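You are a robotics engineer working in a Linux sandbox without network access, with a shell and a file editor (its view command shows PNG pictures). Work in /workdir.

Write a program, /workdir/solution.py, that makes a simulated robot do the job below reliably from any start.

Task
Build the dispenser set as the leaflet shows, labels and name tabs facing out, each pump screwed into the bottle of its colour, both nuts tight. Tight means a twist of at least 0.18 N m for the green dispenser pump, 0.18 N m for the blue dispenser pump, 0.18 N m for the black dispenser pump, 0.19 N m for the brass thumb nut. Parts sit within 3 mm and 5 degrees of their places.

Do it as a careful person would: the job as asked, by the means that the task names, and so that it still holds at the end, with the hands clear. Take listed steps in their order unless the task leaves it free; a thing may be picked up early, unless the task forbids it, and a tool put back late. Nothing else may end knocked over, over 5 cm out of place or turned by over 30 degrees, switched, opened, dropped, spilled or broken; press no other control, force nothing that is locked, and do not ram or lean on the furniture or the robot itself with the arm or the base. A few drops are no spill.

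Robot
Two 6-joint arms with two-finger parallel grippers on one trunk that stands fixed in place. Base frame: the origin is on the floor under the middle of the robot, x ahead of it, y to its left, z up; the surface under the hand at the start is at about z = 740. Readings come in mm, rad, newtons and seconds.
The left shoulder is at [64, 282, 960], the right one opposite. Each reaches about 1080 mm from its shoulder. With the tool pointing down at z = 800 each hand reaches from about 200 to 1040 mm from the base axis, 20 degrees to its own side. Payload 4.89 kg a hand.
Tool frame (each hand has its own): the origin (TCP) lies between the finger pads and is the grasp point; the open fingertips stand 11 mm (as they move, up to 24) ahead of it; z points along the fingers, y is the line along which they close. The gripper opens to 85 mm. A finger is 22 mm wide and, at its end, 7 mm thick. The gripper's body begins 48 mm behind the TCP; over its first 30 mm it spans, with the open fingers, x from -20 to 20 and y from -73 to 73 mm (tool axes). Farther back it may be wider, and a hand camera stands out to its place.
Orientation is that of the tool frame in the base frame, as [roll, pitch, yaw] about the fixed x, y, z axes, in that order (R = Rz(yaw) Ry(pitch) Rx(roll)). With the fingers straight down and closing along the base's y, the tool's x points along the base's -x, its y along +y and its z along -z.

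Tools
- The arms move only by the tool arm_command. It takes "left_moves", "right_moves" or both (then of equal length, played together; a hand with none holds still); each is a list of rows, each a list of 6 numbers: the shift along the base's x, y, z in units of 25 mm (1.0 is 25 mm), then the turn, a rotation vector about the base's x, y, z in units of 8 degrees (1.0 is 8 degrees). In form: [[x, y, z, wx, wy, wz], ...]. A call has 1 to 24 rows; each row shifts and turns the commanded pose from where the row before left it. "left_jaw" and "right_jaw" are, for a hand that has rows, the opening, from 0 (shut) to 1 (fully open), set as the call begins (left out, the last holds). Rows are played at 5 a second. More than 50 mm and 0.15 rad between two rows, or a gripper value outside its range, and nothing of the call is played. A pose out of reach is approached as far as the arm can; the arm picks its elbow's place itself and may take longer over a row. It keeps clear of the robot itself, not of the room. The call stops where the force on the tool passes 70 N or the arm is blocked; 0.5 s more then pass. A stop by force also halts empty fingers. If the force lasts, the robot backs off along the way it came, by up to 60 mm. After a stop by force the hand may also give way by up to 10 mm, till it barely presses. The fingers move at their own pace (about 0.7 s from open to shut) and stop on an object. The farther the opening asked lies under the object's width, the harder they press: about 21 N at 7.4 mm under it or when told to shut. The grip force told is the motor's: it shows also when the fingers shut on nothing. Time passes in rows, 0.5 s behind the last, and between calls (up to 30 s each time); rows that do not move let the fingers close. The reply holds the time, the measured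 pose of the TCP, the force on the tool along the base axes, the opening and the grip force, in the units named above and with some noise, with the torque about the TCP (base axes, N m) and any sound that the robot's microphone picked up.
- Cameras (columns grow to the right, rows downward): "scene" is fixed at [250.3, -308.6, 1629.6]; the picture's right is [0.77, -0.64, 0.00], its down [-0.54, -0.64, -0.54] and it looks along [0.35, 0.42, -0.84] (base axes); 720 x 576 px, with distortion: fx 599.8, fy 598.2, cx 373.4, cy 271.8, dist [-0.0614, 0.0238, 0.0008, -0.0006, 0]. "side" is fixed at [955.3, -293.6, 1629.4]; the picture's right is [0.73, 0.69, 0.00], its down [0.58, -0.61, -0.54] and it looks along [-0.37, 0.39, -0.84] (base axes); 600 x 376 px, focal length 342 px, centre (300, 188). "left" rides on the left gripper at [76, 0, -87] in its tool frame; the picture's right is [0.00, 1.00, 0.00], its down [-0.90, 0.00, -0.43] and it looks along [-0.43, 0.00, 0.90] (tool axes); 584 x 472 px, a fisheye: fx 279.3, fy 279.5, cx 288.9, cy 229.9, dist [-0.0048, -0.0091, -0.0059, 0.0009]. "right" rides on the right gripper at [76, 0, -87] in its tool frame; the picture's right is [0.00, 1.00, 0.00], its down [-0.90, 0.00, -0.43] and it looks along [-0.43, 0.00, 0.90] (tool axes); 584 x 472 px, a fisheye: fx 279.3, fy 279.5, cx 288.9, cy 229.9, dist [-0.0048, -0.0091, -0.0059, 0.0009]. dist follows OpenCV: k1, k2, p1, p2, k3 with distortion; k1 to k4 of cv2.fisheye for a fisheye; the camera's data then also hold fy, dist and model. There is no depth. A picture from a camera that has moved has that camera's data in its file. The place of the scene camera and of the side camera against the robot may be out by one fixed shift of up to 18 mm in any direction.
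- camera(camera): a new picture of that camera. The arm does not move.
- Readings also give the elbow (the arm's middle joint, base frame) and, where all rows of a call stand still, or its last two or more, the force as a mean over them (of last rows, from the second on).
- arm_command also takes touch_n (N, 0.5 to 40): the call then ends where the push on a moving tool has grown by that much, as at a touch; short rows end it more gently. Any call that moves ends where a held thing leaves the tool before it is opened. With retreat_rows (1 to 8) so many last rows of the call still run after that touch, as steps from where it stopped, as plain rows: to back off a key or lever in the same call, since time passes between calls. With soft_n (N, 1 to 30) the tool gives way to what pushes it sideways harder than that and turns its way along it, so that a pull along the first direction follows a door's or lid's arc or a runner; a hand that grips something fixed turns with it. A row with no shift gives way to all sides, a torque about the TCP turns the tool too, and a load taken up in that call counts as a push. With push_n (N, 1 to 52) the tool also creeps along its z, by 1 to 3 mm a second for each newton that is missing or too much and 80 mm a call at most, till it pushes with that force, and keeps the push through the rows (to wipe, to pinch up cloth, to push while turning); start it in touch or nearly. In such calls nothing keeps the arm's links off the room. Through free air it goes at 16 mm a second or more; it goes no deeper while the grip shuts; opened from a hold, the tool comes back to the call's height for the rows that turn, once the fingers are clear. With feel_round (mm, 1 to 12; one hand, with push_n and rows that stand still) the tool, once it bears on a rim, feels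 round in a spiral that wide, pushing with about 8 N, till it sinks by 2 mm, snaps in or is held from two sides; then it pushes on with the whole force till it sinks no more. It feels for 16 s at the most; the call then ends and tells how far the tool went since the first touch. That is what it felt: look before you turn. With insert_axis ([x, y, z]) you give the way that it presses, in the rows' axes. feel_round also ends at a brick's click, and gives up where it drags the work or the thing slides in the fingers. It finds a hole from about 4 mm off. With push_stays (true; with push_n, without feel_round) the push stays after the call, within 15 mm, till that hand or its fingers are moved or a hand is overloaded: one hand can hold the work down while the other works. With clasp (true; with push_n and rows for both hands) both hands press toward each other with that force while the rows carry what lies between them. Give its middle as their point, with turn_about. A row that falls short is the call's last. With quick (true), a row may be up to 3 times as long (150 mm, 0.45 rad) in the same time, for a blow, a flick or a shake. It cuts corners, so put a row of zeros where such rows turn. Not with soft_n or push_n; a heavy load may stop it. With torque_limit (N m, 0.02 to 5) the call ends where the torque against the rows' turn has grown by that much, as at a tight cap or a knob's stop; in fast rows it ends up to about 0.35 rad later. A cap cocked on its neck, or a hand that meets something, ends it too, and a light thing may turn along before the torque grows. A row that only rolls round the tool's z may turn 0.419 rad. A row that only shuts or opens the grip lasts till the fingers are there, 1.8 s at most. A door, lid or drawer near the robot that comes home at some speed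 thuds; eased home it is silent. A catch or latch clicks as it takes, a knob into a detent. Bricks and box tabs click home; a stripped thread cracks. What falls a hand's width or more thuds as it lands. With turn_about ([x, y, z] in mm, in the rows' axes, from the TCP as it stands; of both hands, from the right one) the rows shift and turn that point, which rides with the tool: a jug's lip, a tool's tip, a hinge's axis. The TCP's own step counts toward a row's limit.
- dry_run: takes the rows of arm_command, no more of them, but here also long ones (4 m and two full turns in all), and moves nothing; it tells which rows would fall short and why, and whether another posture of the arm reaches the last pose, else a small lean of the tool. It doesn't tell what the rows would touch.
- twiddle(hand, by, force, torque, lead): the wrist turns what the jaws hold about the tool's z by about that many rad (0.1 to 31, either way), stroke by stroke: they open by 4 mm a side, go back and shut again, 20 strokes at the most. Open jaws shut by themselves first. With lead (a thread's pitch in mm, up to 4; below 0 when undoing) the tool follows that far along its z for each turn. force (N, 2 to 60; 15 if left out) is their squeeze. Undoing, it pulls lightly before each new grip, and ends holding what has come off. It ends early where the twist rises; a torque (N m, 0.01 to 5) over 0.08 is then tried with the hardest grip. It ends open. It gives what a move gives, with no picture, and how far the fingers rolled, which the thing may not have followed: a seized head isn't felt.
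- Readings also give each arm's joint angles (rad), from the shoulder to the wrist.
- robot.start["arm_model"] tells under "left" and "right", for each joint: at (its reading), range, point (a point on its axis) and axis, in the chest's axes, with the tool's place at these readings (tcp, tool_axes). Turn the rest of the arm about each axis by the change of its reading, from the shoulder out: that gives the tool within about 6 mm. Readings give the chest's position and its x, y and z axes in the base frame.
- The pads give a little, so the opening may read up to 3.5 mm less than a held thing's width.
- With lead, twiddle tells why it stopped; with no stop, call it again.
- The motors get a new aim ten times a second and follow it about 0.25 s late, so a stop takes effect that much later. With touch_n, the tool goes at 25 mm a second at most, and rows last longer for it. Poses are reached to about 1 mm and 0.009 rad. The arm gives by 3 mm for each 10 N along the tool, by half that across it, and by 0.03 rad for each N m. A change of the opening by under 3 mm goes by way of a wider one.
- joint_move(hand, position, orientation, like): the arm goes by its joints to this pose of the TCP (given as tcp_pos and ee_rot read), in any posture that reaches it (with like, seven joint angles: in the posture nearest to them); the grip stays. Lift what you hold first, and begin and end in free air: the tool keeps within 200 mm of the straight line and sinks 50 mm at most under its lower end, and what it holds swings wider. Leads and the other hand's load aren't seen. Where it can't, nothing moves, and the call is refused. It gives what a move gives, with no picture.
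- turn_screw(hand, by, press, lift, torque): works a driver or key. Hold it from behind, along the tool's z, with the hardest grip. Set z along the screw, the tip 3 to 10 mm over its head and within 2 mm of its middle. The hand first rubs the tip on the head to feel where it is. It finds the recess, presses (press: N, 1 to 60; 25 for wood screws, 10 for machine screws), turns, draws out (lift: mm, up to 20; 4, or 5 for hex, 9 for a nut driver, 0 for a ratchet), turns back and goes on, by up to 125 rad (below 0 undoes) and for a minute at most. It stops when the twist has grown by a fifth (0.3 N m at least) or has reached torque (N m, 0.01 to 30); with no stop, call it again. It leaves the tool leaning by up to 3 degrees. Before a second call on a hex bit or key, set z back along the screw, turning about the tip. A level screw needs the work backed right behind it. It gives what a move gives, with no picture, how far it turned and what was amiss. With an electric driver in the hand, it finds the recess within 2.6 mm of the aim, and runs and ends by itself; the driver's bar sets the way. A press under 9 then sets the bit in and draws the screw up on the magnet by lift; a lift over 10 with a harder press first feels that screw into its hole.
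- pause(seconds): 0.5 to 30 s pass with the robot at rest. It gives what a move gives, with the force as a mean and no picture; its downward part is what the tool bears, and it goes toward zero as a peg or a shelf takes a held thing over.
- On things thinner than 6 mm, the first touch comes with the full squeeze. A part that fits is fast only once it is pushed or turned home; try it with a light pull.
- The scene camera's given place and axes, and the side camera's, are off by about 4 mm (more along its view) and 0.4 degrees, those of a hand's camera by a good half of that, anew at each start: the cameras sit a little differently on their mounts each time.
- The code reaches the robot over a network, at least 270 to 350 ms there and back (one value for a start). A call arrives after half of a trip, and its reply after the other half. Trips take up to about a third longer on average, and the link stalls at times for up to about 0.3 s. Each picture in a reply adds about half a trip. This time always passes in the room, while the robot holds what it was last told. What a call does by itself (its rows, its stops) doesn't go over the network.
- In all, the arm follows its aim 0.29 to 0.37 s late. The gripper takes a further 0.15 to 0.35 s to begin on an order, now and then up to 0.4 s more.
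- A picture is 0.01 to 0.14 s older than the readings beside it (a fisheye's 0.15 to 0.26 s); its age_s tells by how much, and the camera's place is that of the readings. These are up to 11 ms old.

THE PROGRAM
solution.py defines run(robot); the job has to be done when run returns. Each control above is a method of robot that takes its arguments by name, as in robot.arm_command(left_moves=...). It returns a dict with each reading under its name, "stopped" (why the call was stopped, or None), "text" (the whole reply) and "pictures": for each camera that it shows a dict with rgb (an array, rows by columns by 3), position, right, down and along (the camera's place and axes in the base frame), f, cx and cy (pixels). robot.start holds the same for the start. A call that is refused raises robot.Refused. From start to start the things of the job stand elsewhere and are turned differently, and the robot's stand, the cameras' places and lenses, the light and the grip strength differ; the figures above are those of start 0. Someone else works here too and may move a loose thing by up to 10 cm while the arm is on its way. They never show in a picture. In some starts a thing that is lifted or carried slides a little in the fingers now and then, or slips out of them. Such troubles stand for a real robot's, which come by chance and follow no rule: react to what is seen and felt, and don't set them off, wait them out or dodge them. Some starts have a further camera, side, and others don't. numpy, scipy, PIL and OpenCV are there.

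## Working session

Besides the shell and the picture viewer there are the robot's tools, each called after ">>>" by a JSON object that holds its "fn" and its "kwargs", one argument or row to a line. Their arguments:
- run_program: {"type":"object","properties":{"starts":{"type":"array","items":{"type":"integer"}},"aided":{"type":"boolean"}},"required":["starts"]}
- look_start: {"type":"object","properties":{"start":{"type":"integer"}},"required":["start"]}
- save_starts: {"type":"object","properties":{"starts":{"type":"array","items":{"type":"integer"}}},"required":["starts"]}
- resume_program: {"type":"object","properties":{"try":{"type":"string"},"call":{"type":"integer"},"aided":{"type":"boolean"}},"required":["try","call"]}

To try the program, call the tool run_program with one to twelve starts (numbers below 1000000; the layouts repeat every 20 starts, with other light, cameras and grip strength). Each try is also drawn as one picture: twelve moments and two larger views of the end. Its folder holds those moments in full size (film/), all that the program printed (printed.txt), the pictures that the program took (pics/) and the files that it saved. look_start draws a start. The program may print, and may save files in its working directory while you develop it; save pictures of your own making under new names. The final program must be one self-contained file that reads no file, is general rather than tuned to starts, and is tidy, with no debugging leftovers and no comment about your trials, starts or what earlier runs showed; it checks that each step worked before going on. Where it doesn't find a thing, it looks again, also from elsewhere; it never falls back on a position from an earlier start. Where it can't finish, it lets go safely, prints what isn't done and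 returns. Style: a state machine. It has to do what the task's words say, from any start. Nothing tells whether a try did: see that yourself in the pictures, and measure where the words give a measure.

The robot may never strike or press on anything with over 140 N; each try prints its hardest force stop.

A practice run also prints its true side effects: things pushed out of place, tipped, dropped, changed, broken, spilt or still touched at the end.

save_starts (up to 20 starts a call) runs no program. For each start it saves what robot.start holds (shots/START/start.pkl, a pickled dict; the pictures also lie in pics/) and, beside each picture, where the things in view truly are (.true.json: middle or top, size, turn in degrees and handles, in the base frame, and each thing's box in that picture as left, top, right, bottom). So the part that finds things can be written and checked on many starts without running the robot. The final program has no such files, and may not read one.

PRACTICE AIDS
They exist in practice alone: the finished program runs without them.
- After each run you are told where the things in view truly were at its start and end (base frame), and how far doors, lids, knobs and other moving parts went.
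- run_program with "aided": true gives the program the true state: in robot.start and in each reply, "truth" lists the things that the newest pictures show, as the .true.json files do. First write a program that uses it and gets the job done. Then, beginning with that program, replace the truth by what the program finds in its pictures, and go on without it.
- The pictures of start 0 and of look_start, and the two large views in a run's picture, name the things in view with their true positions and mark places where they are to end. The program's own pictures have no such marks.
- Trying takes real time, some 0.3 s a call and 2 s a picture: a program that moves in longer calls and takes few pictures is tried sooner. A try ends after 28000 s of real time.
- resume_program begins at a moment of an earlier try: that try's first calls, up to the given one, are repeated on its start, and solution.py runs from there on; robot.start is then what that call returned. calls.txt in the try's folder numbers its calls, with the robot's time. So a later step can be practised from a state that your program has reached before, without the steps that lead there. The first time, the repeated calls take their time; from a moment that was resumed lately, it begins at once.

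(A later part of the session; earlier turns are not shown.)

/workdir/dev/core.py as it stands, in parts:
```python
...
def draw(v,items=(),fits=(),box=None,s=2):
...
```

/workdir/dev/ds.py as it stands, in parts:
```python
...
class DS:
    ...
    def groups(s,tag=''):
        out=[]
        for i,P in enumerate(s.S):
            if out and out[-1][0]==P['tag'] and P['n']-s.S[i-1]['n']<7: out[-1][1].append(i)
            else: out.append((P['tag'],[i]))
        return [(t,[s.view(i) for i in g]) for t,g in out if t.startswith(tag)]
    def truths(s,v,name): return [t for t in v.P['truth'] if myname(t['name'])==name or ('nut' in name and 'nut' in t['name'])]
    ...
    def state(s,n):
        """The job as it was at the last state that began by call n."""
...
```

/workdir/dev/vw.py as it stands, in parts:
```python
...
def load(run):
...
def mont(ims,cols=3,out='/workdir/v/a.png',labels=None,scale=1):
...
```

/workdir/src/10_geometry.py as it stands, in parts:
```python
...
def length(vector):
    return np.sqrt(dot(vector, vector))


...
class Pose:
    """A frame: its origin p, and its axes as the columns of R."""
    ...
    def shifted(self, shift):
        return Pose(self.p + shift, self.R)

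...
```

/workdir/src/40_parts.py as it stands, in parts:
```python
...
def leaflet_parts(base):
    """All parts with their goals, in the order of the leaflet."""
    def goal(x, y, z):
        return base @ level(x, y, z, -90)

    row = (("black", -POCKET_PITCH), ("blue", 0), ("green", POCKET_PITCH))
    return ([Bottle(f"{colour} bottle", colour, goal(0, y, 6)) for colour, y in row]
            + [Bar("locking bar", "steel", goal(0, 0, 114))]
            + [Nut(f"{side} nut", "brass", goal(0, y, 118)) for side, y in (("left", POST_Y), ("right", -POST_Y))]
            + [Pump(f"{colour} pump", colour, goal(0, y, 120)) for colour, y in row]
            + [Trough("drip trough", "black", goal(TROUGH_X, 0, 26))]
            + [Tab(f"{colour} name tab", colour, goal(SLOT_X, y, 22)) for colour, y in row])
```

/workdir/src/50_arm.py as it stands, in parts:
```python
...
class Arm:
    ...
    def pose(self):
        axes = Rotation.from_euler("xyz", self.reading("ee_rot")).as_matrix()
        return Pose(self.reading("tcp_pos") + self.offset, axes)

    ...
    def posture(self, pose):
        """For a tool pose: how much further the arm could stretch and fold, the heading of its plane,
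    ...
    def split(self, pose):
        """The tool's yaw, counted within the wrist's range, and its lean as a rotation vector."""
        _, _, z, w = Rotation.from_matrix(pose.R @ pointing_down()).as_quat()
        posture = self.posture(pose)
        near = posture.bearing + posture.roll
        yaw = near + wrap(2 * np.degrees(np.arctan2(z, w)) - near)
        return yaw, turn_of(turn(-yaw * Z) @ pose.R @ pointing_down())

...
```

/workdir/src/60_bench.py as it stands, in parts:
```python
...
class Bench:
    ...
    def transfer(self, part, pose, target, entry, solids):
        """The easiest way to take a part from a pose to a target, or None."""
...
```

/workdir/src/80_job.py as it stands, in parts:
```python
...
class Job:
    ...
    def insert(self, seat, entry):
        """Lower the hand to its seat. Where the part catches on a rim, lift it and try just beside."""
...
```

```bash
cd /workdir; for s in 300 302 304 310 303 307 311; do echo == $s; dev/lg 014 $s | awk '/STATE PLACE drip/{f=1} /STATE (PICK black name)/{if(f) exit} f' | grep -E "touch_n|BELIEF| 12 \[" | sed -E 's/arm //; s/BELIEF //; s/ yaw / /g; s/ tilt / t/g; s/drip trough//; s/.touch_n: 6. //; s/ T \[.*//' | cut -c1-120 | awk 'NR<=7 || /held|set|measure/'; done
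```

```text
== 300
#626 held q 0.80 0.80 n 108  [737.5,1.3,815.3] -89.9 t0.2 | TRUE ([737,2,813] -90.0 t0,1)
#634 r 7 [731.8,-106.5,802.6] [3.135] w 2.6 g 31.4 F [0.3,0.2,1.4]
#642 r 6 [731.7,-107.1,802.3] [3.139] w 2.6 g 30.2 F [0.3,0.6,0.3]
#650 r 5 [731.6,-105.7,802.5] [-3.14] w 2.6 g 30.7 F [0.2,0.1,0]
#658 r 6 [730.7,-106.6,802.4] [3.133] w 2.6 g 30.8 F [-0.2,-0.8,0.5]
#664 r 6 [732.1,-107.3,798.4] [3.138] w 3.2 g 30.8 F [1.1,0.2,0.2]
#665 r 12 [732.5,-109.3,798] [3.14] w 2.8 g 31.3 F [0.13,-0.11,-0.14]
#678 set q 0.99 1.00 n 384  [737.5,-1,765.3] -90.1 t1.0 | TRUE ([738,-1,766] -90.0 t0,0)
== 302
#639 held q 0.93 0.93 n 105  [737,1.5,815.6] -89.6 t0.2 | TRUE ([737,1,814] -90.0 t0,0)
#641 r 6 [732.7,-106.5,798.3] [3.138] w 3.3 g 36.8 F [0.1,0.1,0.5]
#642 r 12 [732,-108.7,798.3] [3.142] w 3.1 g 36.5 F [-0.44,0.11,0.16]
#655 set q 0.97 1.00 n 384  [737,0.3,765.6] -90.0 t1.1 | TRUE ([737,0,766] -90.0 t0,0)
== 304
#613 l 12 [630.7,-8.2,846.1] [3.136] w 2.5 g 24.9 F [0.1,0.1,0.2]
#615 held SLID q 0.94 0.94 n 109  [636.3,100.3,813.8] -90.2 t4.9 | TRUE ([637,100,812] -90.0 t0,1)
#618 l 6 [629.1,-7.7,798.4] [3.131] w 3.1 g 24.8 F [0.5,0,0.2]
#619 l 12 [629,-9.6,798.5] [3.138] w 3.1 g 24.9 F [0.63,0.95,0.84]
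#632 set q 0.97 0.99 n 384  [637.1,99.1,766.5] -90.1 t1.9 | TRUE ([637,99,766] -90.0 t0,0)
== 310
#599 l 12 [681.7,159.1,846] [3.138] w 3.2 g 19.0 F [-0.5,-0.2,-1.2]
#601 held SLID q 0.95 0.95 n 109  [687.5,50.3,812.3] 89.4 t2.2 | TRUE ([686,51,812] 90.0 t0,1)
#609 l 7 [681.1,157,803.2] [-3.135] w 2.9 g 19.4 F [-0.5,0.3,0.9]
#612 l 5 [679.5,157.1,802.8] [-3.133] w 3.0 g 20.1 F [-0.4,-0.2,0]
#616 l 5 [680.3,157.7,802.6] [-3.133] w 2.8 g 19.2 F [1.1,0.3,0.5]
#621 l 5 [678.9,157.5,802.3] [-3.133] w 3.0 g 19.1 F [-1.6,0,-0.1]
#624 l 5 [679.3,158.7,802.4] [-3.133] w 2.6 g 18.9 F [0.4,-0.4,1.3]
#673 held q 0.94 0.94 n 109  [687.1,50,815.7] 89.8 t0.2 | TRUE ([685,50,816] 90.0 t0,0)
#738 held q 0.95 0.95 n 109  [505.4,50.7,788.8] -89.9 t0.1 | TRUE ([507,51,788] -89.0 t0,1)
#754 measure q 0.99 1.00 n 384  [507.5,50,739.3] -89.5 t0.0 | TRUE ([507,50,740] -89.0 t0,0)
#765 held q 0.89 0.89 n 109  [688.1,49.8,815.9] 90.0 t0.2 | TRUE ([688,50,812] -90.0 t0,1)
#782 set q 0.98 0.99 n 384  [687.4,50.5,766.1] 90.0 t2.4 | TRUE ([687,51,766] -90.0 t0,0)
== 303
#422 held SLID q 0.95 0.95 n 110  [738,100,811] 90.1 t2.0 | TRUE ([737,100,809] -90.0 t0,1)
#427 l 6 [732.2,208.2,798.5] [-3.135] w 3.5 g 22.9 F [0.6,0.2,0.1]
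#428 l 12 [731.2,209.7,798.4] [3.141] w 2.8 g 23.1 F [1.16,-3.08,1.56]
#440 set q 0.90 0.92 n 384  [737.6,100.9,765.5] 90.0 t0.8 | TRUE ([737,101,766] -90.0 t0,0)
== 307
#410 held SLID q 0.79 0.79 n 107  [740.3,-100,812.3] -89.2 t3.6 | TRUE ([740,-101,811] 90.0 t0,1)
#414 r 7 [727.8,-207.1,803.3] [3.128] w 2.9 g 25.1 F [0.8,0.1,0.9]
#421 r 5 [729.1,-208.3,803.1] [3.126] w 2.9 g 25.1 F [0.1,-0.1,1.2]
#425 r 5 [730.2,-207.3,798.5] [3.129] w 3.2 g 24.9 F [0.9,0.4,-0.3]
#426 r 12 [729.9,-209.1,798.5] [3.125] w 3.2 g 25.2 F [2.37,0.62,1.77]
#439 set q 0.98 0.99 n 384  [737,-100,767.1] -90.1 t2.9 | TRUE ([738,-100,766] 90.0 t0,0)
== 311
#414 held SLID q 0.73 0.73 n 109  [588.2,0.5,812.9] 89.6 t1.4 | TRUE ([588,0,811] -90.0 t0,2)
#422 l 7 [580.2,107.5,803.1] [-3.138] w 3.3 g 17.1 F [-0.3,1.4,-0.1]
#429 l 6 [579.9,108.9,802.9] [-3.14] w 3.3 g 17.0 F [0.1,-0.3,0.3]
#437 l 6 [581.2,108.5,798.4] [-3.129] w 2.8 g 17.2 F [-0.2,0.2,0.8]
#438 l 12 [580.8,109.8,798.4] [-3.131] w 3.1 g 17.4 F [0.42,-1.23,-0.28]
#451 set q 0.98 1.00 n 384  [586.9,1.1,765.4] 90.0 t1.6 | TRUE ([588,1,766] -90.0 t0,0)
```

```bash
cd /workdir; cat dev/tq; for s in 302 310; do dev/lg 014 $s | awk '/STATE SCREW left nut/{f=1} /STATE CHECK/{if(f) exit} f' | tail -22 | sed -E 's/arm //; s/the torque.*//' | cut -c1-150;  dev/lg 014 $s | awk '/RETIGHT left nut/{f=1} /RETIGHT black/{exit} f' | sed -E 's/arm //' | cut -c1-150; done; dev/lg 014 302 | grep -E "BELIEF.*left nut|STATE SCREW" | cut -c1-150
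```

```text
#!/bin/bash
# run start 'STATE pattern'
/workdir/dev/lg $1 $2 | awk -v p="STATE $3" '/STATE/{f=($0~p)} f' | grep -E "arm|STATE|pause" | sed -E 's/.*STATE/STATE/; s/^#([0-9]+) arm . ([0-9]+) .*\[(-?[0-9.]+)\] w ([0-9.]+) g ([0-9]+)[.0-9]* .*T \[.*,(-?[0-9.]+)\].*/\2:\3:w\4:g\5:\6/; s/^#[0-9]+ pause /p/' | tr '\n' ' ' | cut -c1-${4:-1500}; echo
#251 l 3 {jaw: 0.0} [784.5,129.1,884.4] [-0.564] w 26.8 g 41.6 F [0.13,0.25,0.3] T [0,-0.02,0] 
#252 l 17 {torque_limit: 0.15} [784.3,128.8,883.4] [-0.04] w 26.8 g 41.7 F [0.36,0.1,2.73] T [0,0.02,0.08] 
#253 l 3 {jaw: 0.44} [784.5,128.9,882.1] [-0.04] w 37.4 g 0.0 F [0.11,0.11,0.43] T [0.02,0,0] 
#254 l 15 [784.5,129,882] [-0.564] w 37.4 g 0.1 F [-0.1,-0.2,0.4] T [0.02,-0.01,0.01] 
#255 l 1 [784.5,128.9,882.1] [-0.567] w 37.4 g 0.1 F [-0.16,0.03,0.04] T [-0.01,-0.01,0.02] 
#256 l 3 {jaw: 0.0} [784.5,129.1,882.1] [-0.565] w 24.8 g 41.7 F [0.29,0.29,0.11] T [-0.02,-0.01,0.01] 
#257 l 17 {torque_limit: 0.15} [784.3,128.9,881.6] [-0.037] w 24.8 g 42.5 F [-0.06,0.57,2.77] T [0,-0.02,0.03] 
#258 l 3 {jaw: 0.44} [784.2,128.8,880.7] [-0.037] w 37.6 g 0.0 F [-0.04,0.06,0.59] T [0.02,-0.02,0] 
#259 l 15 [784.3,128.9,880.7] [-0.56] w 37.6 g 0.0 F [0.3,0.2,0.4] T [0,0.03,-0.01] 
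#260 l 1 [784.3,128.8,880.8] [-0.562] w 37.6 g 0.1 F [-0.01,-0.02,0.05] T [0,-0.02,-0.06] 
#261 l 3 {jaw: 0.0} [784.3,129.1,881.9] [-0.553] w 26.7 g 42.1 F [0.15,0.09,1.85] T [0.04,-0.04,-0.01] 
#262 l 8 {torque_limit: 0.15} [784.5,129.1,881.8] [-2.623] w 26.3 g 41.6 F [0.3,0.05,2.89] T [-0.03,-0.02,0.05] 
#263 l 23 {torque_limit: 0.1} [784.3,129.1,881.9] [2.614] w 24.8 g 41.4 F [0,-0.16,3.26] T [0.02,0.01,0.06] 
#264 l 23 {torque_limit: 0.1} [784.3,129.1,881.9] [2.211] w 24.8 g 41.8 F [-0.1,-0.1,0.4] T [-0.14,0.1,-0.05] STOP9 
#265 l 4 [784.3,129.2,881.9] [2.152] w 24.8 g 41.7 F [0.18,-0.21,0.23] T [-0.01,0.04,0.05] 
#266 l 23 {torque_limit: 0.1} [784.3,129.2,881.9] [2.125] w 24.8 g 41.9 F [0,0,0.8] T [-0.02,0.05,-0.11] STOP3 
#267 l 4 [784.3,129.2,881.9] [2.065] w 24.8 g 42.0 F [0.02,0.08,0.46] T [-0.04,-0.19,0.14] 
#268 l 3 [784.3,129.2,881.9] [2.032] w 24.8 g 42.1 F [0.06,-0.13,0.74] T [-0.04,0.09,0.16] 
#269 l 3 [784.3,129.2,881.9] [1.999] w 24.8 g 41.7 F [-0.05,-0.13,0.63] T [0.07,0.14,0.35] 
#270 l 3 [784.3,129.2,881.9] [1.96] w 24.8 g 41.9 F [-0.15,-0.02,0.47] T [-0.03,-0.13,0.3] 
#271 l 3 {jaw: 0.44} [784.3,129.2,881.9] [1.951] w 36.8 g 0.0 F [0.08,-0.21,0.03] T [0.01,0.01,0.01] 
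#272 l 5 [784,129.1,916.8] [1.951] w 36.8 g 0.1 F [-0.4,-0.2,0.3] T [-0.03,-0.02,0.01] 
#750 STATE RETIGHT left nut
#751 l 15 {jaw: 0.44} [784.5,128.6,917.5] [-1.183] w 37.6 g 0.0 F [-0.2,-0.4,-0.6] T [0,0.01,-0.02] 
#753 shot 127 left REVIEW green name tab
#753 BELIEF before q 0.99 0.99 n 150 left nut [784.8,128.9,857.5] yaw -37.8 tilt 0.0 | TRUE ([784,128,858] yaw -179.0 tilt 0,0)
#754 l 1 [784.6,128.6,917.4] [-1.185] w 37.6 g 0.1 F [0.1,0.8,-0.1] T [0.01,-0.03,-0.01] 
#755 l 7 {touch_n: 4} [784.5,128.9,883.7] [-1.183] w 37.6 g 0.0 F [-0.7,0.7,-0.3] T [0.02,-0.02,0.01] 
#756 l 3 {jaw: 0.0} [784.4,128.8,883.8] [-1.183] w 25.3 g 42.2 F [-0.33,-0.32,0.3] T [0.03,0.13,0.03] 
#757 l 3 [784.4,128.8,883.8] [-1.215] w 25.3 g 41.5 F [0.12,-0.5,0.65] T [0.06,0.03,0.15] 
#758 l 3 [784.4,128.8,883.8] [-1.246] w 25.3 g 41.5 F [0.26,0.03,0.87] T [0,0.12,0.14] 
#759 l 3 [784.4,128.8,883.8] [-1.276] w 25.3 g 41.4 F [0.05,-0.24,0.26] T [-0.15,-0.02,0.21] 
#760 l 3 [784.4,128.8,883.8] [-1.318] w 25.3 g 42.2 F [-0.54,-0.18,0.23] T [-0.09,-0.05,0.26] 
#761 l 3 [784.4,128.8,883.8] [-1.346] w 25.3 g 42.2 F [0.16,-0.16,0.34] T [-0.05,-0.05,0.26] 
#762 l 3 [784.4,128.8,883.8] [-1.384] w 25.3 g 41.8 F [0.08,-0.02,0.55] T [-0.05,-0.24,0.28] 
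#763 l 3 {jaw: 0.44} [784.4,128.8,883.8] [-1.394] w 37.0 g 0.1 F [0.1,-0.11,0.15] T [-0.01,-0.03,0.02] 
#764 l 5 [783.8,128.2,916.7] [-1.394] w 37.0 g 0.1 F [0.1,0.1,0.3] T [0,-0.02,0.01] 
#766 shot 128 left REVIEW green name tab
#766 BELIEF after True q 0.99 0.99 n 150 left nut [784.8,128.9,857.5] yaw -37.8 tilt 0.0 | TRUE ([784,128,858] yaw 169.0 tilt 0,0)
#260 l 15 [735.1,178.1,883] [-0.503] w 36.5 g 0.1 F [0.1,0.7,-0.3] T [0.01,0.01,-0.01] 
#261 l 1 [735.1,178.1,883] [-0.504] w 36.5 g 0.1 F [0.11,0.01,0.05] T [-0.02,0,0.01] 
#262 l 3 {jaw: 0.0} [735.1,178,883.1] [-0.504] w 25.3 g 24.1 F [-0.12,0.08,0.11] T [-0.01,0.02,-0.01] 
#263 l 17 {torque_limit: 0.15} [735.2,178.1,882.3] [0.016] w 25.3 g 23.7 F [-0.21,0.2,2.71] T [-0.01,0.02,0.05] 
#264 l 3 {jaw: 0.44} [734.7,178.4,881.9] [0.016] w 37.2 g 0.1 F [0.32,-0.3,0.77] T [-0.01,0,-0.01] 
#265 l 15 [734.6,178.5,881.2] [-0.508] w 37.2 g 0.0 F [0.9,0.6,-0.4] T [0,-0.01,0.01] 
#266 l 1 [734.6,178.5,881.4] [-0.51] w 37.2 g 0.0 F [0.19,-0.33,-0.16] T [0.01,0.04,-0.01] 
#267 l 3 {jaw: 0.0} [734.4,178.3,881.9] [-0.51] w 26.5 g 23.6 F [-0.35,-0.49,0.74] T [-0.01,0.01,0] 
#268 l 8 {torque_limit: 0.15} [735.3,178.6,881.8] [-2.623] w 26.5 g 23.7 F [0.45,-0.3,2.66] T [-0.01,0.04,-0.01] 
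#269 l 23 {torque_limit: 0.1} [735,178.3,881.9] [3.028] w 25.3 g 24.1 F [0.8,0.3,0.5] T [-0.03,-0.02,-0.08] STOP14 
#270 l 4 [735,178.3,881.9] [2.965] w 25.3 g 23.5 F [-0.2,-0.23,0.09] T [0,0,0] 
#271 l 23 {torque_limit: 0.1} [734.9,178.2,881.9] [2.405] w 25.3 g 23.5 F [0.1,-0.3,0.2] T [-0.03,0,-0.03] STOP12 
#272 l 4 [734.9,178.2,881.9] [2.342] w 25.3 g 23.6 F [0.04,0.13,0.33] T [0.02,0,0] 
#273 l 23 {torque_limit: 0.1} [734.9,178.2,881.9] [2.182] w 25.0 g 24.1 F [-2.2,-0.3,1.1] T [0.12,0.11,-0.11] STOP4 
#274 l 4 [734.9,178.1,881.9] [2.121] w 25.0 g 24.0 F [-0.15,-0.32,0.73] T [-0.01,0.01,0.05] 
#275 l 23 {torque_limit: 0.1} [735,178.1,881.9] [2.112] w 25.0 g 24.2 F [0.7,0.4,0.4] T [-0.04,0.02,-0.1] STOP2 
#276 l 4 [734.9,178.1,881.9] [2.051] w 25.0 g 23.5 F [-0.41,0.23,0.67] T [-0.06,0.02,0.2] 
#277 l 3 [734.9,178.1,881.9] [2.021] w 25.0 g 23.3 F [0.3,0.01,0.53] T [-0.01,0.03,0.26] 
#278 l 3 [734.9,178.1,881.9] [1.983] w 25.0 g 24.0 F [-0.01,-0.39,0.22] T [0.01,-0.09,0.24] 
#279 l 3 [734.9,178.1,881.9] [1.946] w 25.1 g 23.8 F [-0.41,-0.23,0.81] T [-0.02,-0.16,0.31] 
#280 l 3 {jaw: 0.44} [734.9,178.1,881.9] [1.939] w 36.8 g 0.0 F [-0.02,-0.01,0.06] T [-0.04,0,0.01] 
#281 l 5 [734.6,177.9,917.3] [1.939] w 36.8 g 0.0 F [-0.6,0.2,-0.4] T [-0.02,0.04,0.01] 
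#874 STATE RETIGHT left nut
#875 l 14 {jaw: 0.44} [735.6,178.1,917.5] [-1.19] w 36.8 g 0.1 F [-0.7,-0.4,-0.2] T [0,0.01,-0.04] 
#877 shot 121 left REVIEW green name tab
#877 BELIEF before q 0.99 1.00 n 150 left nut [735.3,178.2,857.3] yaw -38.4 tilt 0.0 | TRUE ([735,178,858] yaw -134.0 tilt 0,0)
#878 l 1 [735.4,178,917.4] [-1.192] w 36.8 g 0.0 F [0.4,0.7,-0.1] T [0,-0.01,-0.02] 
#879 l 7 {touch_n: 4} [735.4,178.1,883.9] [-1.192] w 36.8 g 0.0 F [0.2,0.8,-0.3] T [0.01,-0.02,0.03] 
#880 l 3 {jaw: 0.0} [735,178,883.9] [-1.19] w 25.3 g 23.8 F [-1.03,-0.18,0.18] T [-0.03,0,0.05] 
#881 l 3 [735,178,883.9] [-1.222] w 25.3 g 24.3 F [-0.44,-0.28,0.44] T [-0.07,-0.17,0.14] 
#882 l 3 [735,178,883.9] [-1.256] w 25.3 g 23.4 F [0.03,0.13,0.38] T [0.03,0.14,0.2] 
#883 l 3 [735,178,883.9] [-1.291] w 25.3 g 24.0 F [-0.26,0.05,0.66] T [0.01,-0.14,0.18] 
#884 l 3 [735,178,883.8] [-1.328] w 25.3 g 24.5 F [-2.07,-1.8,0.52] T [-0.07,0.02,0.21] 
#885 l 3 [735,178,883.8] [-1.36] w 25.3 g 23.9 F [-2.48,-2.2,0.82] T [-0.01,0.04,0.26] 
#886 l 3 [735,177.9,883.8] [-1.395] w 25.3 g 23.8 F [-0.23,-0.79,0.15] T [0.01,0.13,0.27] 
#887 l 3 [735,177.9,883.8] [-1.428] w 25.3 g 24.1 F [-2.26,-2.35,0.38] T [0,0.11,0.27] 
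#888 l 3 {jaw: 0.44} [735,177.9,883.8] [-1.43] w 37.1 g 0.1 F [-0.22,-0.17,0.01] T [0,0,-0.01] 
#889 l 5 [735.1,177.8,916.6] [-1.438] w 37.1 g 0.0 F [-0.2,-0.1,-0.3] T [0,0.01,0.03] 
#891 shot 122 left REVIEW green name tab
#891 BELIEF after True q 0.99 1.00 n 150 left nut [735.3,178.2,857.3] yaw -38.4 tilt 0.0 | TRUE ([735,178,858] yaw -147.0 tilt 0,0)
#63 BELIEF stock m=1 left nut [616.1,-233.3,739.5] yaw 0.0 tilt 0.0 | TRUE ([616,-233,740] yaw 153.0 tilt 0,0)
#209 BELIEF over q 0.95 0.95 n 42 left nut [616.5,-233.1,739.5] yaw -40.0 tilt 0.0 | TRUE ([616,-233,740] yaw 153.0 tilt 0,0)
#216 BELIEF held q 1.00 0.65 n 19 left nut [784.1,128.3,913.3] yaw -10.1 tilt 0.2 | TRUE ([783,129,914] yaw -166.0 tilt 0,0)
#225 BELIEF set q 0.93 0.93 n 42 left nut [784.5,129,863.7] yaw -10.0 tilt 0.1 | TRUE ([785,129,864] yaw -167.0 tilt 0,0)
#225 STATE SCREW left nut 451.6 415 28
#282 BELIEF set q 0.97 0.98 n 126 left nut [784.5,128.7,857.5] yaw -37.9 tilt 0.1 | TRUE ([785,129,858] yaw -179.0 tilt 0,0)
#302 STATE SCREW right nut 630.6 567 30
#381 STATE SCREW black pump 812.9 739 31
#448 STATE SCREW blue pump 954.5 853 33
#573 STATE SCREW green pump 1206.9 1022 36
#750 BELIEF set q 1.00 1.00 n 119 left nut [784.8,128.8,857.3] yaw -37.8 tilt 0.1 | TRUE ([784,128,858] yaw -179.0 tilt 0,0)
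#753 BELIEF before q 0.99 0.99 n 150 left nut [784.8,128.9,857.5] yaw -37.8 tilt 0.0 | TRUE ([784,128,858] yaw -179.0 tilt 0,0)
#766 BELIEF after True q 0.99 0.99 n 150 left nut [784.8,128.9,857.5] yaw -37.8 tilt 0.0 | TRUE ([784,128,858] yaw 169.0 tilt 0,0)
```

```bash
cd /workdir; sed -n '444,448p' runs/014_start309/calls.txt | cut -c1-300; cd dev; cat > fal.py <<'E'
from ds import *
def fallen(kind=''):
    for f in sorted(glob.glob('/workdir/runs/01[2-9]_*/log.txt')):
        run=f.split('/')[3]
        if 'fallen' not in open(f).read(): continue
        d=DS(run)
        for t,vs in d.groups('fallen'):
            name=t[7:]
            if kind in name:
                ts=[t for v in vs for t in d.truths(v,name) if 'tilt' in t]; c=vs[1].pose.at(200*Z)
                if ts: yield d,name,vs,min(ts,key=lambda t:length((t['centre']-c)[:2]))
if __name__=='__main__':
    ims=[];L=[]; w=int(sys.argv[2])
    for d,name,vs,T in fallen(sys.argv[1]):
        for k in map(int,sys.argv[5]):
            ims.append(draw(vs[k],box=(T['centre'],w),s=int(sys.argv[3]))); L.append(f"{d.run[9:]} {name[:3]} z{T['centre'][2]:.0f} t{T['tilt']}")
    mont(ims,int(sys.argv[4]),labels=L)
E
sed -i "s/return \[(t,\[s.view(i) for i in g\]) for t,g in out if t.startswith(tag)\]/return [(t,[s.view(i) for i in g]) for t,g in out if t.startswith(tag)]/" ds.py; python3 fal.py nut 36 4 5 1
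```

```text
444 878.1 s arm_command
445 880.0 s arm_command
446 881.1 s arm_command
447 882.6 s arm_command
448 884.1 s arm_command
```

View /workdir/v/a.png

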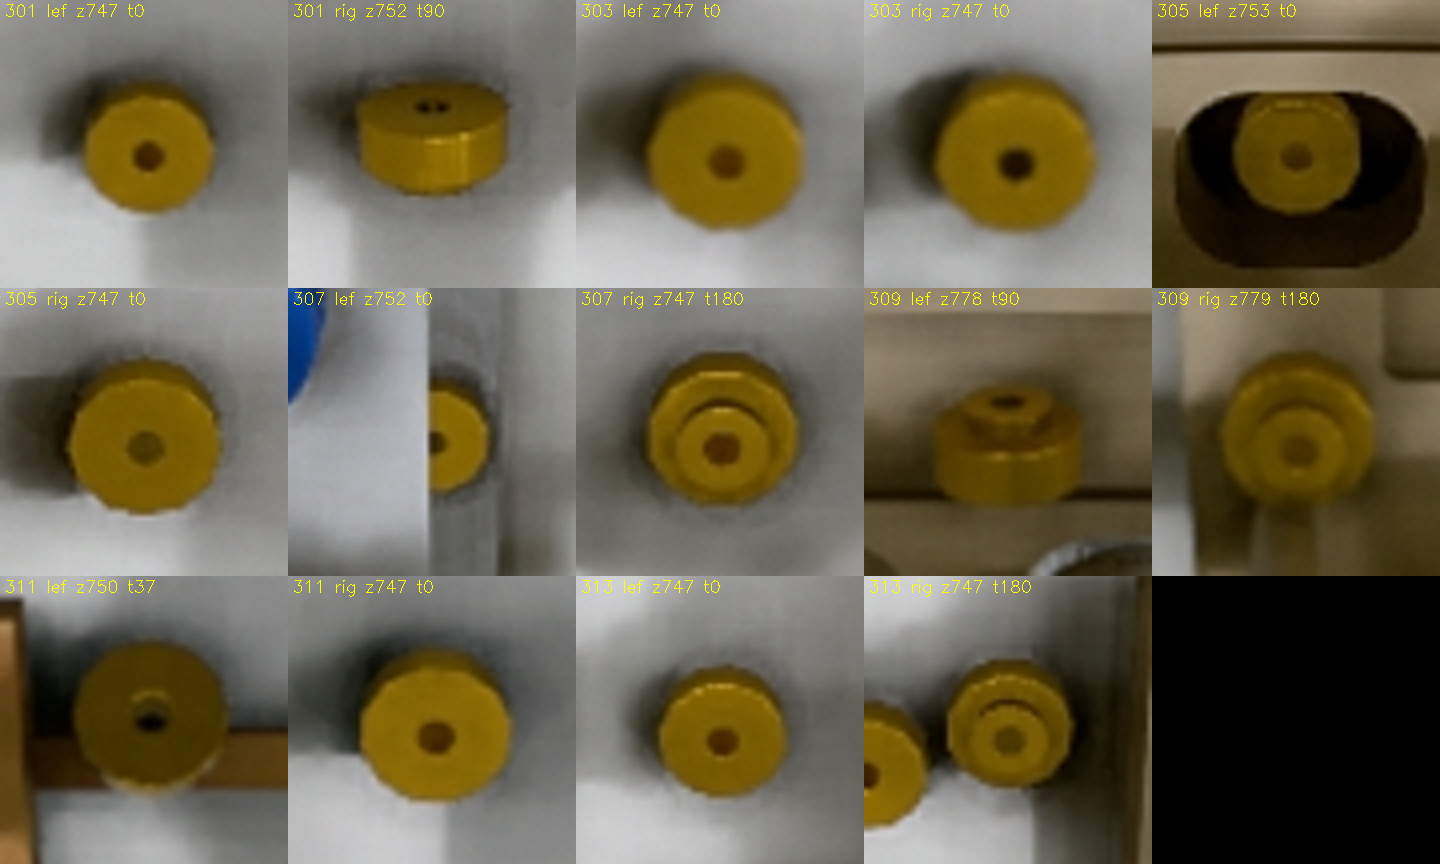

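```bash
cd /workdir/dev; python3 fal.py pump 130 1 6 1; cp ../v/a.png ../v/b.png; python3 fal.py tab 62 2 6 1; cp ../v/a.png ../v/c.png; cat > /tmp/a.py <<'E'
import sys; sys.path.insert(0,'/workdir/dev')
from fal import *
ims=[]
for d,name,vs,T in fallen('bottle'):
    if T['tilt']>10: ims+=[draw(v,box=(T['centre'],115),s=2) for v in vs]
mont(ims,3)
E
python3 /tmp/a.py
```

```text
(no output)
```

View /workdir/v/b.png

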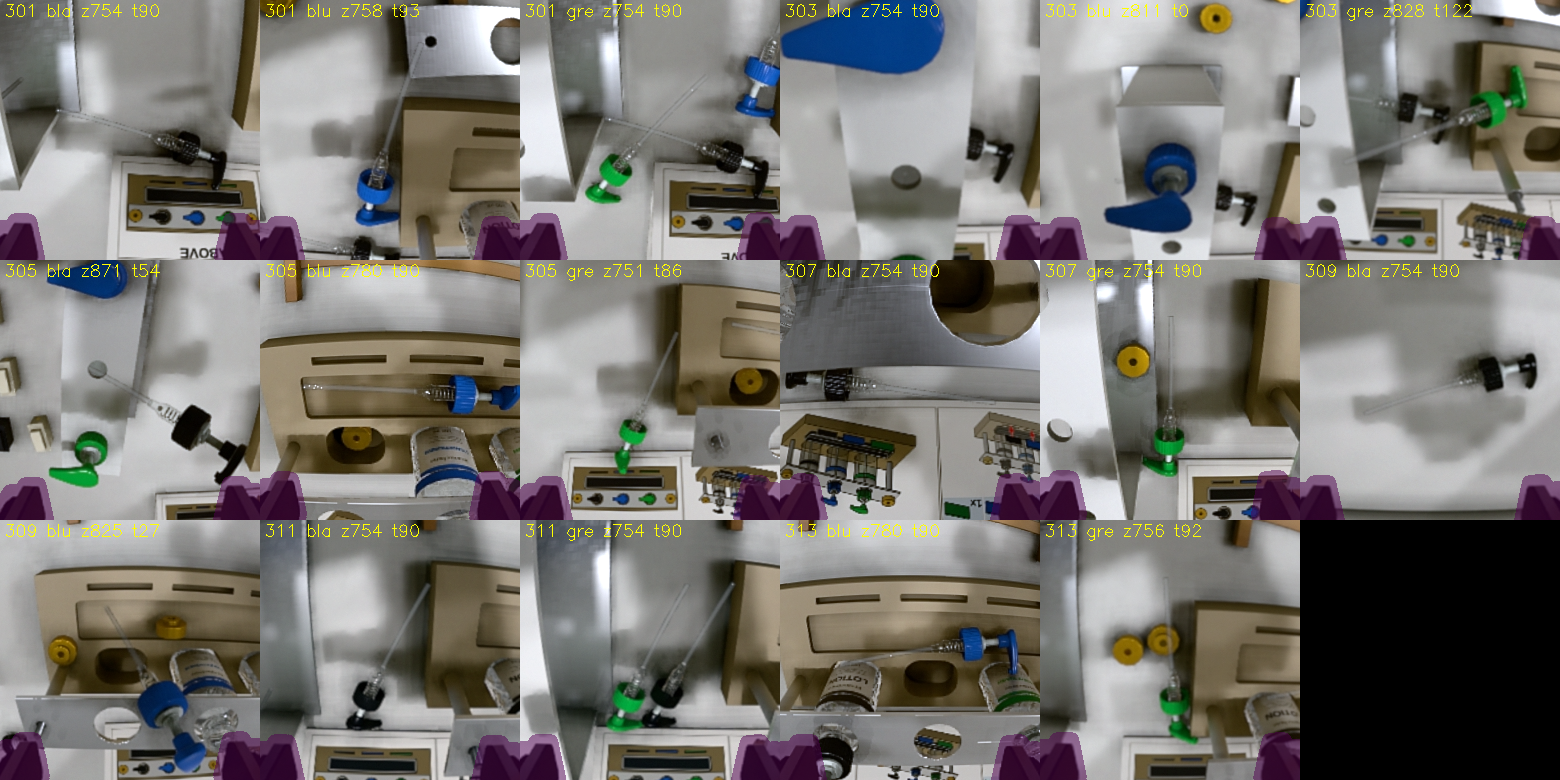

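View /workdir/v/c.png

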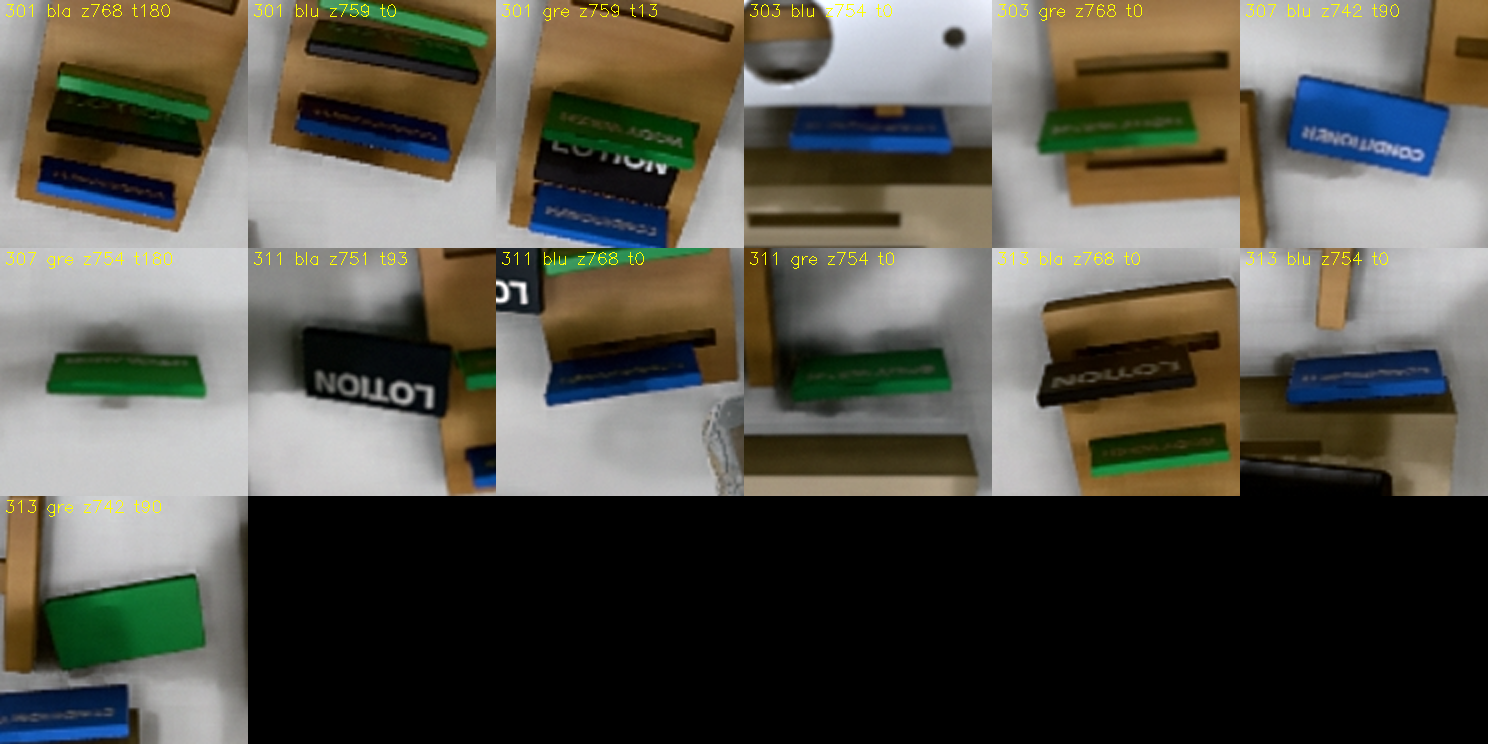

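View /workdir/v/a.png

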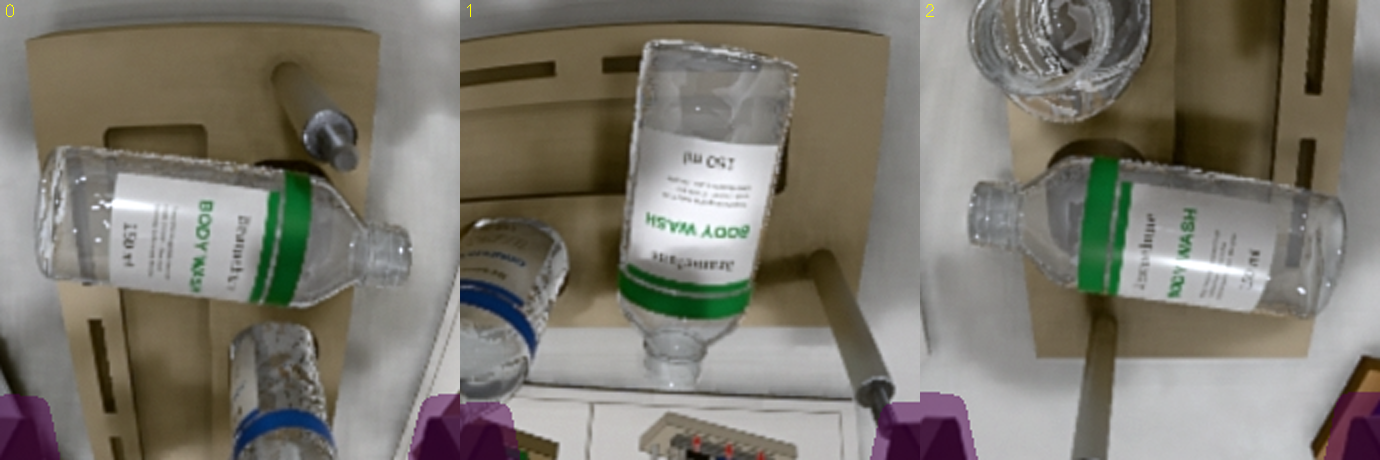

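```bash
cd /workdir/dev; cat > /tmp/a.py <<'E'
import sys; sys.path.insert(0,'/workdir/dev')
from ds import *
st=pickle.load(open('/workdir/shots/6/start.pkl','rb'))
for h in('left','right'): print(h,np.degrees(st['arm_model'][h]['range']).round().tolist())
d=DS('014_start309'); j=d.state(445); a=j.arms[1]
print(a.aim,a.posture(a.aim),j.arms[0].posture(j.arms[0].parking).joints,sep='\n')
print(j.transfer.source, j.transfer.grasp.pose, j.transfer.source@j.transfer.grasp.pose)
t=j.transfer.source@j.transfer.grasp.pose
for arm in j.arms: print(arm.posture(t)[:4],arm.posture(t.shifted(72*Z))[:4])
import re
mx={}
for f in glob.glob('/workdir/runs/01[1-4]*/log.txt'):
    for l in open(f):
        m=re.match(r'#\d+\s+arm (.) \d+ (\{.*?\})? \[(.*?)\] \[(.*?)\]',l)
        if m:
            p=np.array(m[3].split(','),float); arm=j.arms[m[1]=='r']
            if -p[1]*arm.outward>100:
                b=-arm.outward*arm.posture(Pose(p,Rotation.from_euler('xyz',np.array(m[4].split(','),float)).as_matrix())).bearing
                k=(f.split('/')[3],m[1]); mx[k]=max(mx.get(k,(0,)),(round(b),*p))
print(*sorted(mx.items(),key=lambda kv:-kv[1][0])[:8],sep='\n')
E
python3 /tmp/a.py 2>&1 | sed 's/np.float64//g'
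```

```text
left [[-170.0, 170.0], [-95.0, 112.0], [0.0, 0.0], [2.0, 164.0], [-66.0, 273.0], [-170.0, 170.0], [-175.0, 175.0]]
right [[-170.0, 170.0], [-95.0, 112.0], [0.0, 0.0], [2.0, 164.0], [-66.0, 273.0], [-170.0, 170.0], [-175.0, 175.0]]
[346.8, 253.4, 1082.7] yaw 174.6 tilt 158.4
Posture(spare=(130.20574861776083), fold=(515.0911987031965), bearing=(63.0027732088217), roll=-67.12386147523159, joints=array([[  60.2 , -419.9 ,  960.1 ],
       [ 155.72, -232.41, 1330.49],
       [ 332.61,  114.8 , 1294.21],
       [ 213.26,  175.6 , 1294.21],
       [ 258.26,  263.93, 1307.79]]))
[[  60.2   420.1   960.1 ]
 [ -40.69  296.51 1343.91]
 [ 213.    607.26 1321.99]
 [ 316.77  522.54 1321.99]
 [ 380.    600.   1321.99]]
[354.9, 256.2, 744.3] yaw -95.5 tilt 0.0 [-0.0, -5.6, 34.0] yaw -90.0 tilt 158.0 [349.3, 256.7, 778.3] yaw 174.5 tilt 158.0
((696.3316048049393), (-44.232277753710264), (-5.7582547429536035), 0.24050198128924424) ((673.9189962982524), (-21.8196692470234), (-5.7582547429536035), 0.24050198128924424)
((214.47753875999774), (437.559763105716), (63.00332029836929), -66.98428217242673) ((206.87979787530696), (445.1575039904068), (63.00332029836929), -66.98428217242673)
(('014_start309', 'r'), (63, (349.3), (253.5), (1082.6)))
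(('013_start234', 'l'), (63, (350.2), (-423.4), (787.6)))
(('014_start311', 'r'), (59, (348.7), (180.8), (805.7)))
(('011_start104', 'r'), (57, (500.3), (339.7), (780.2)))
(('013_start225', 'r'), (57, (439.7), (264.7), (800.1)))
(('013_start231', 'r'), (57, (349.6), (179.8), (805.5)))
(('014_start301', 'l'), (57, (425.1), (-332.1), (861.2)))
(('011_start105', 'r'), (55, (442.5), (263.5), (1035.4)))
```

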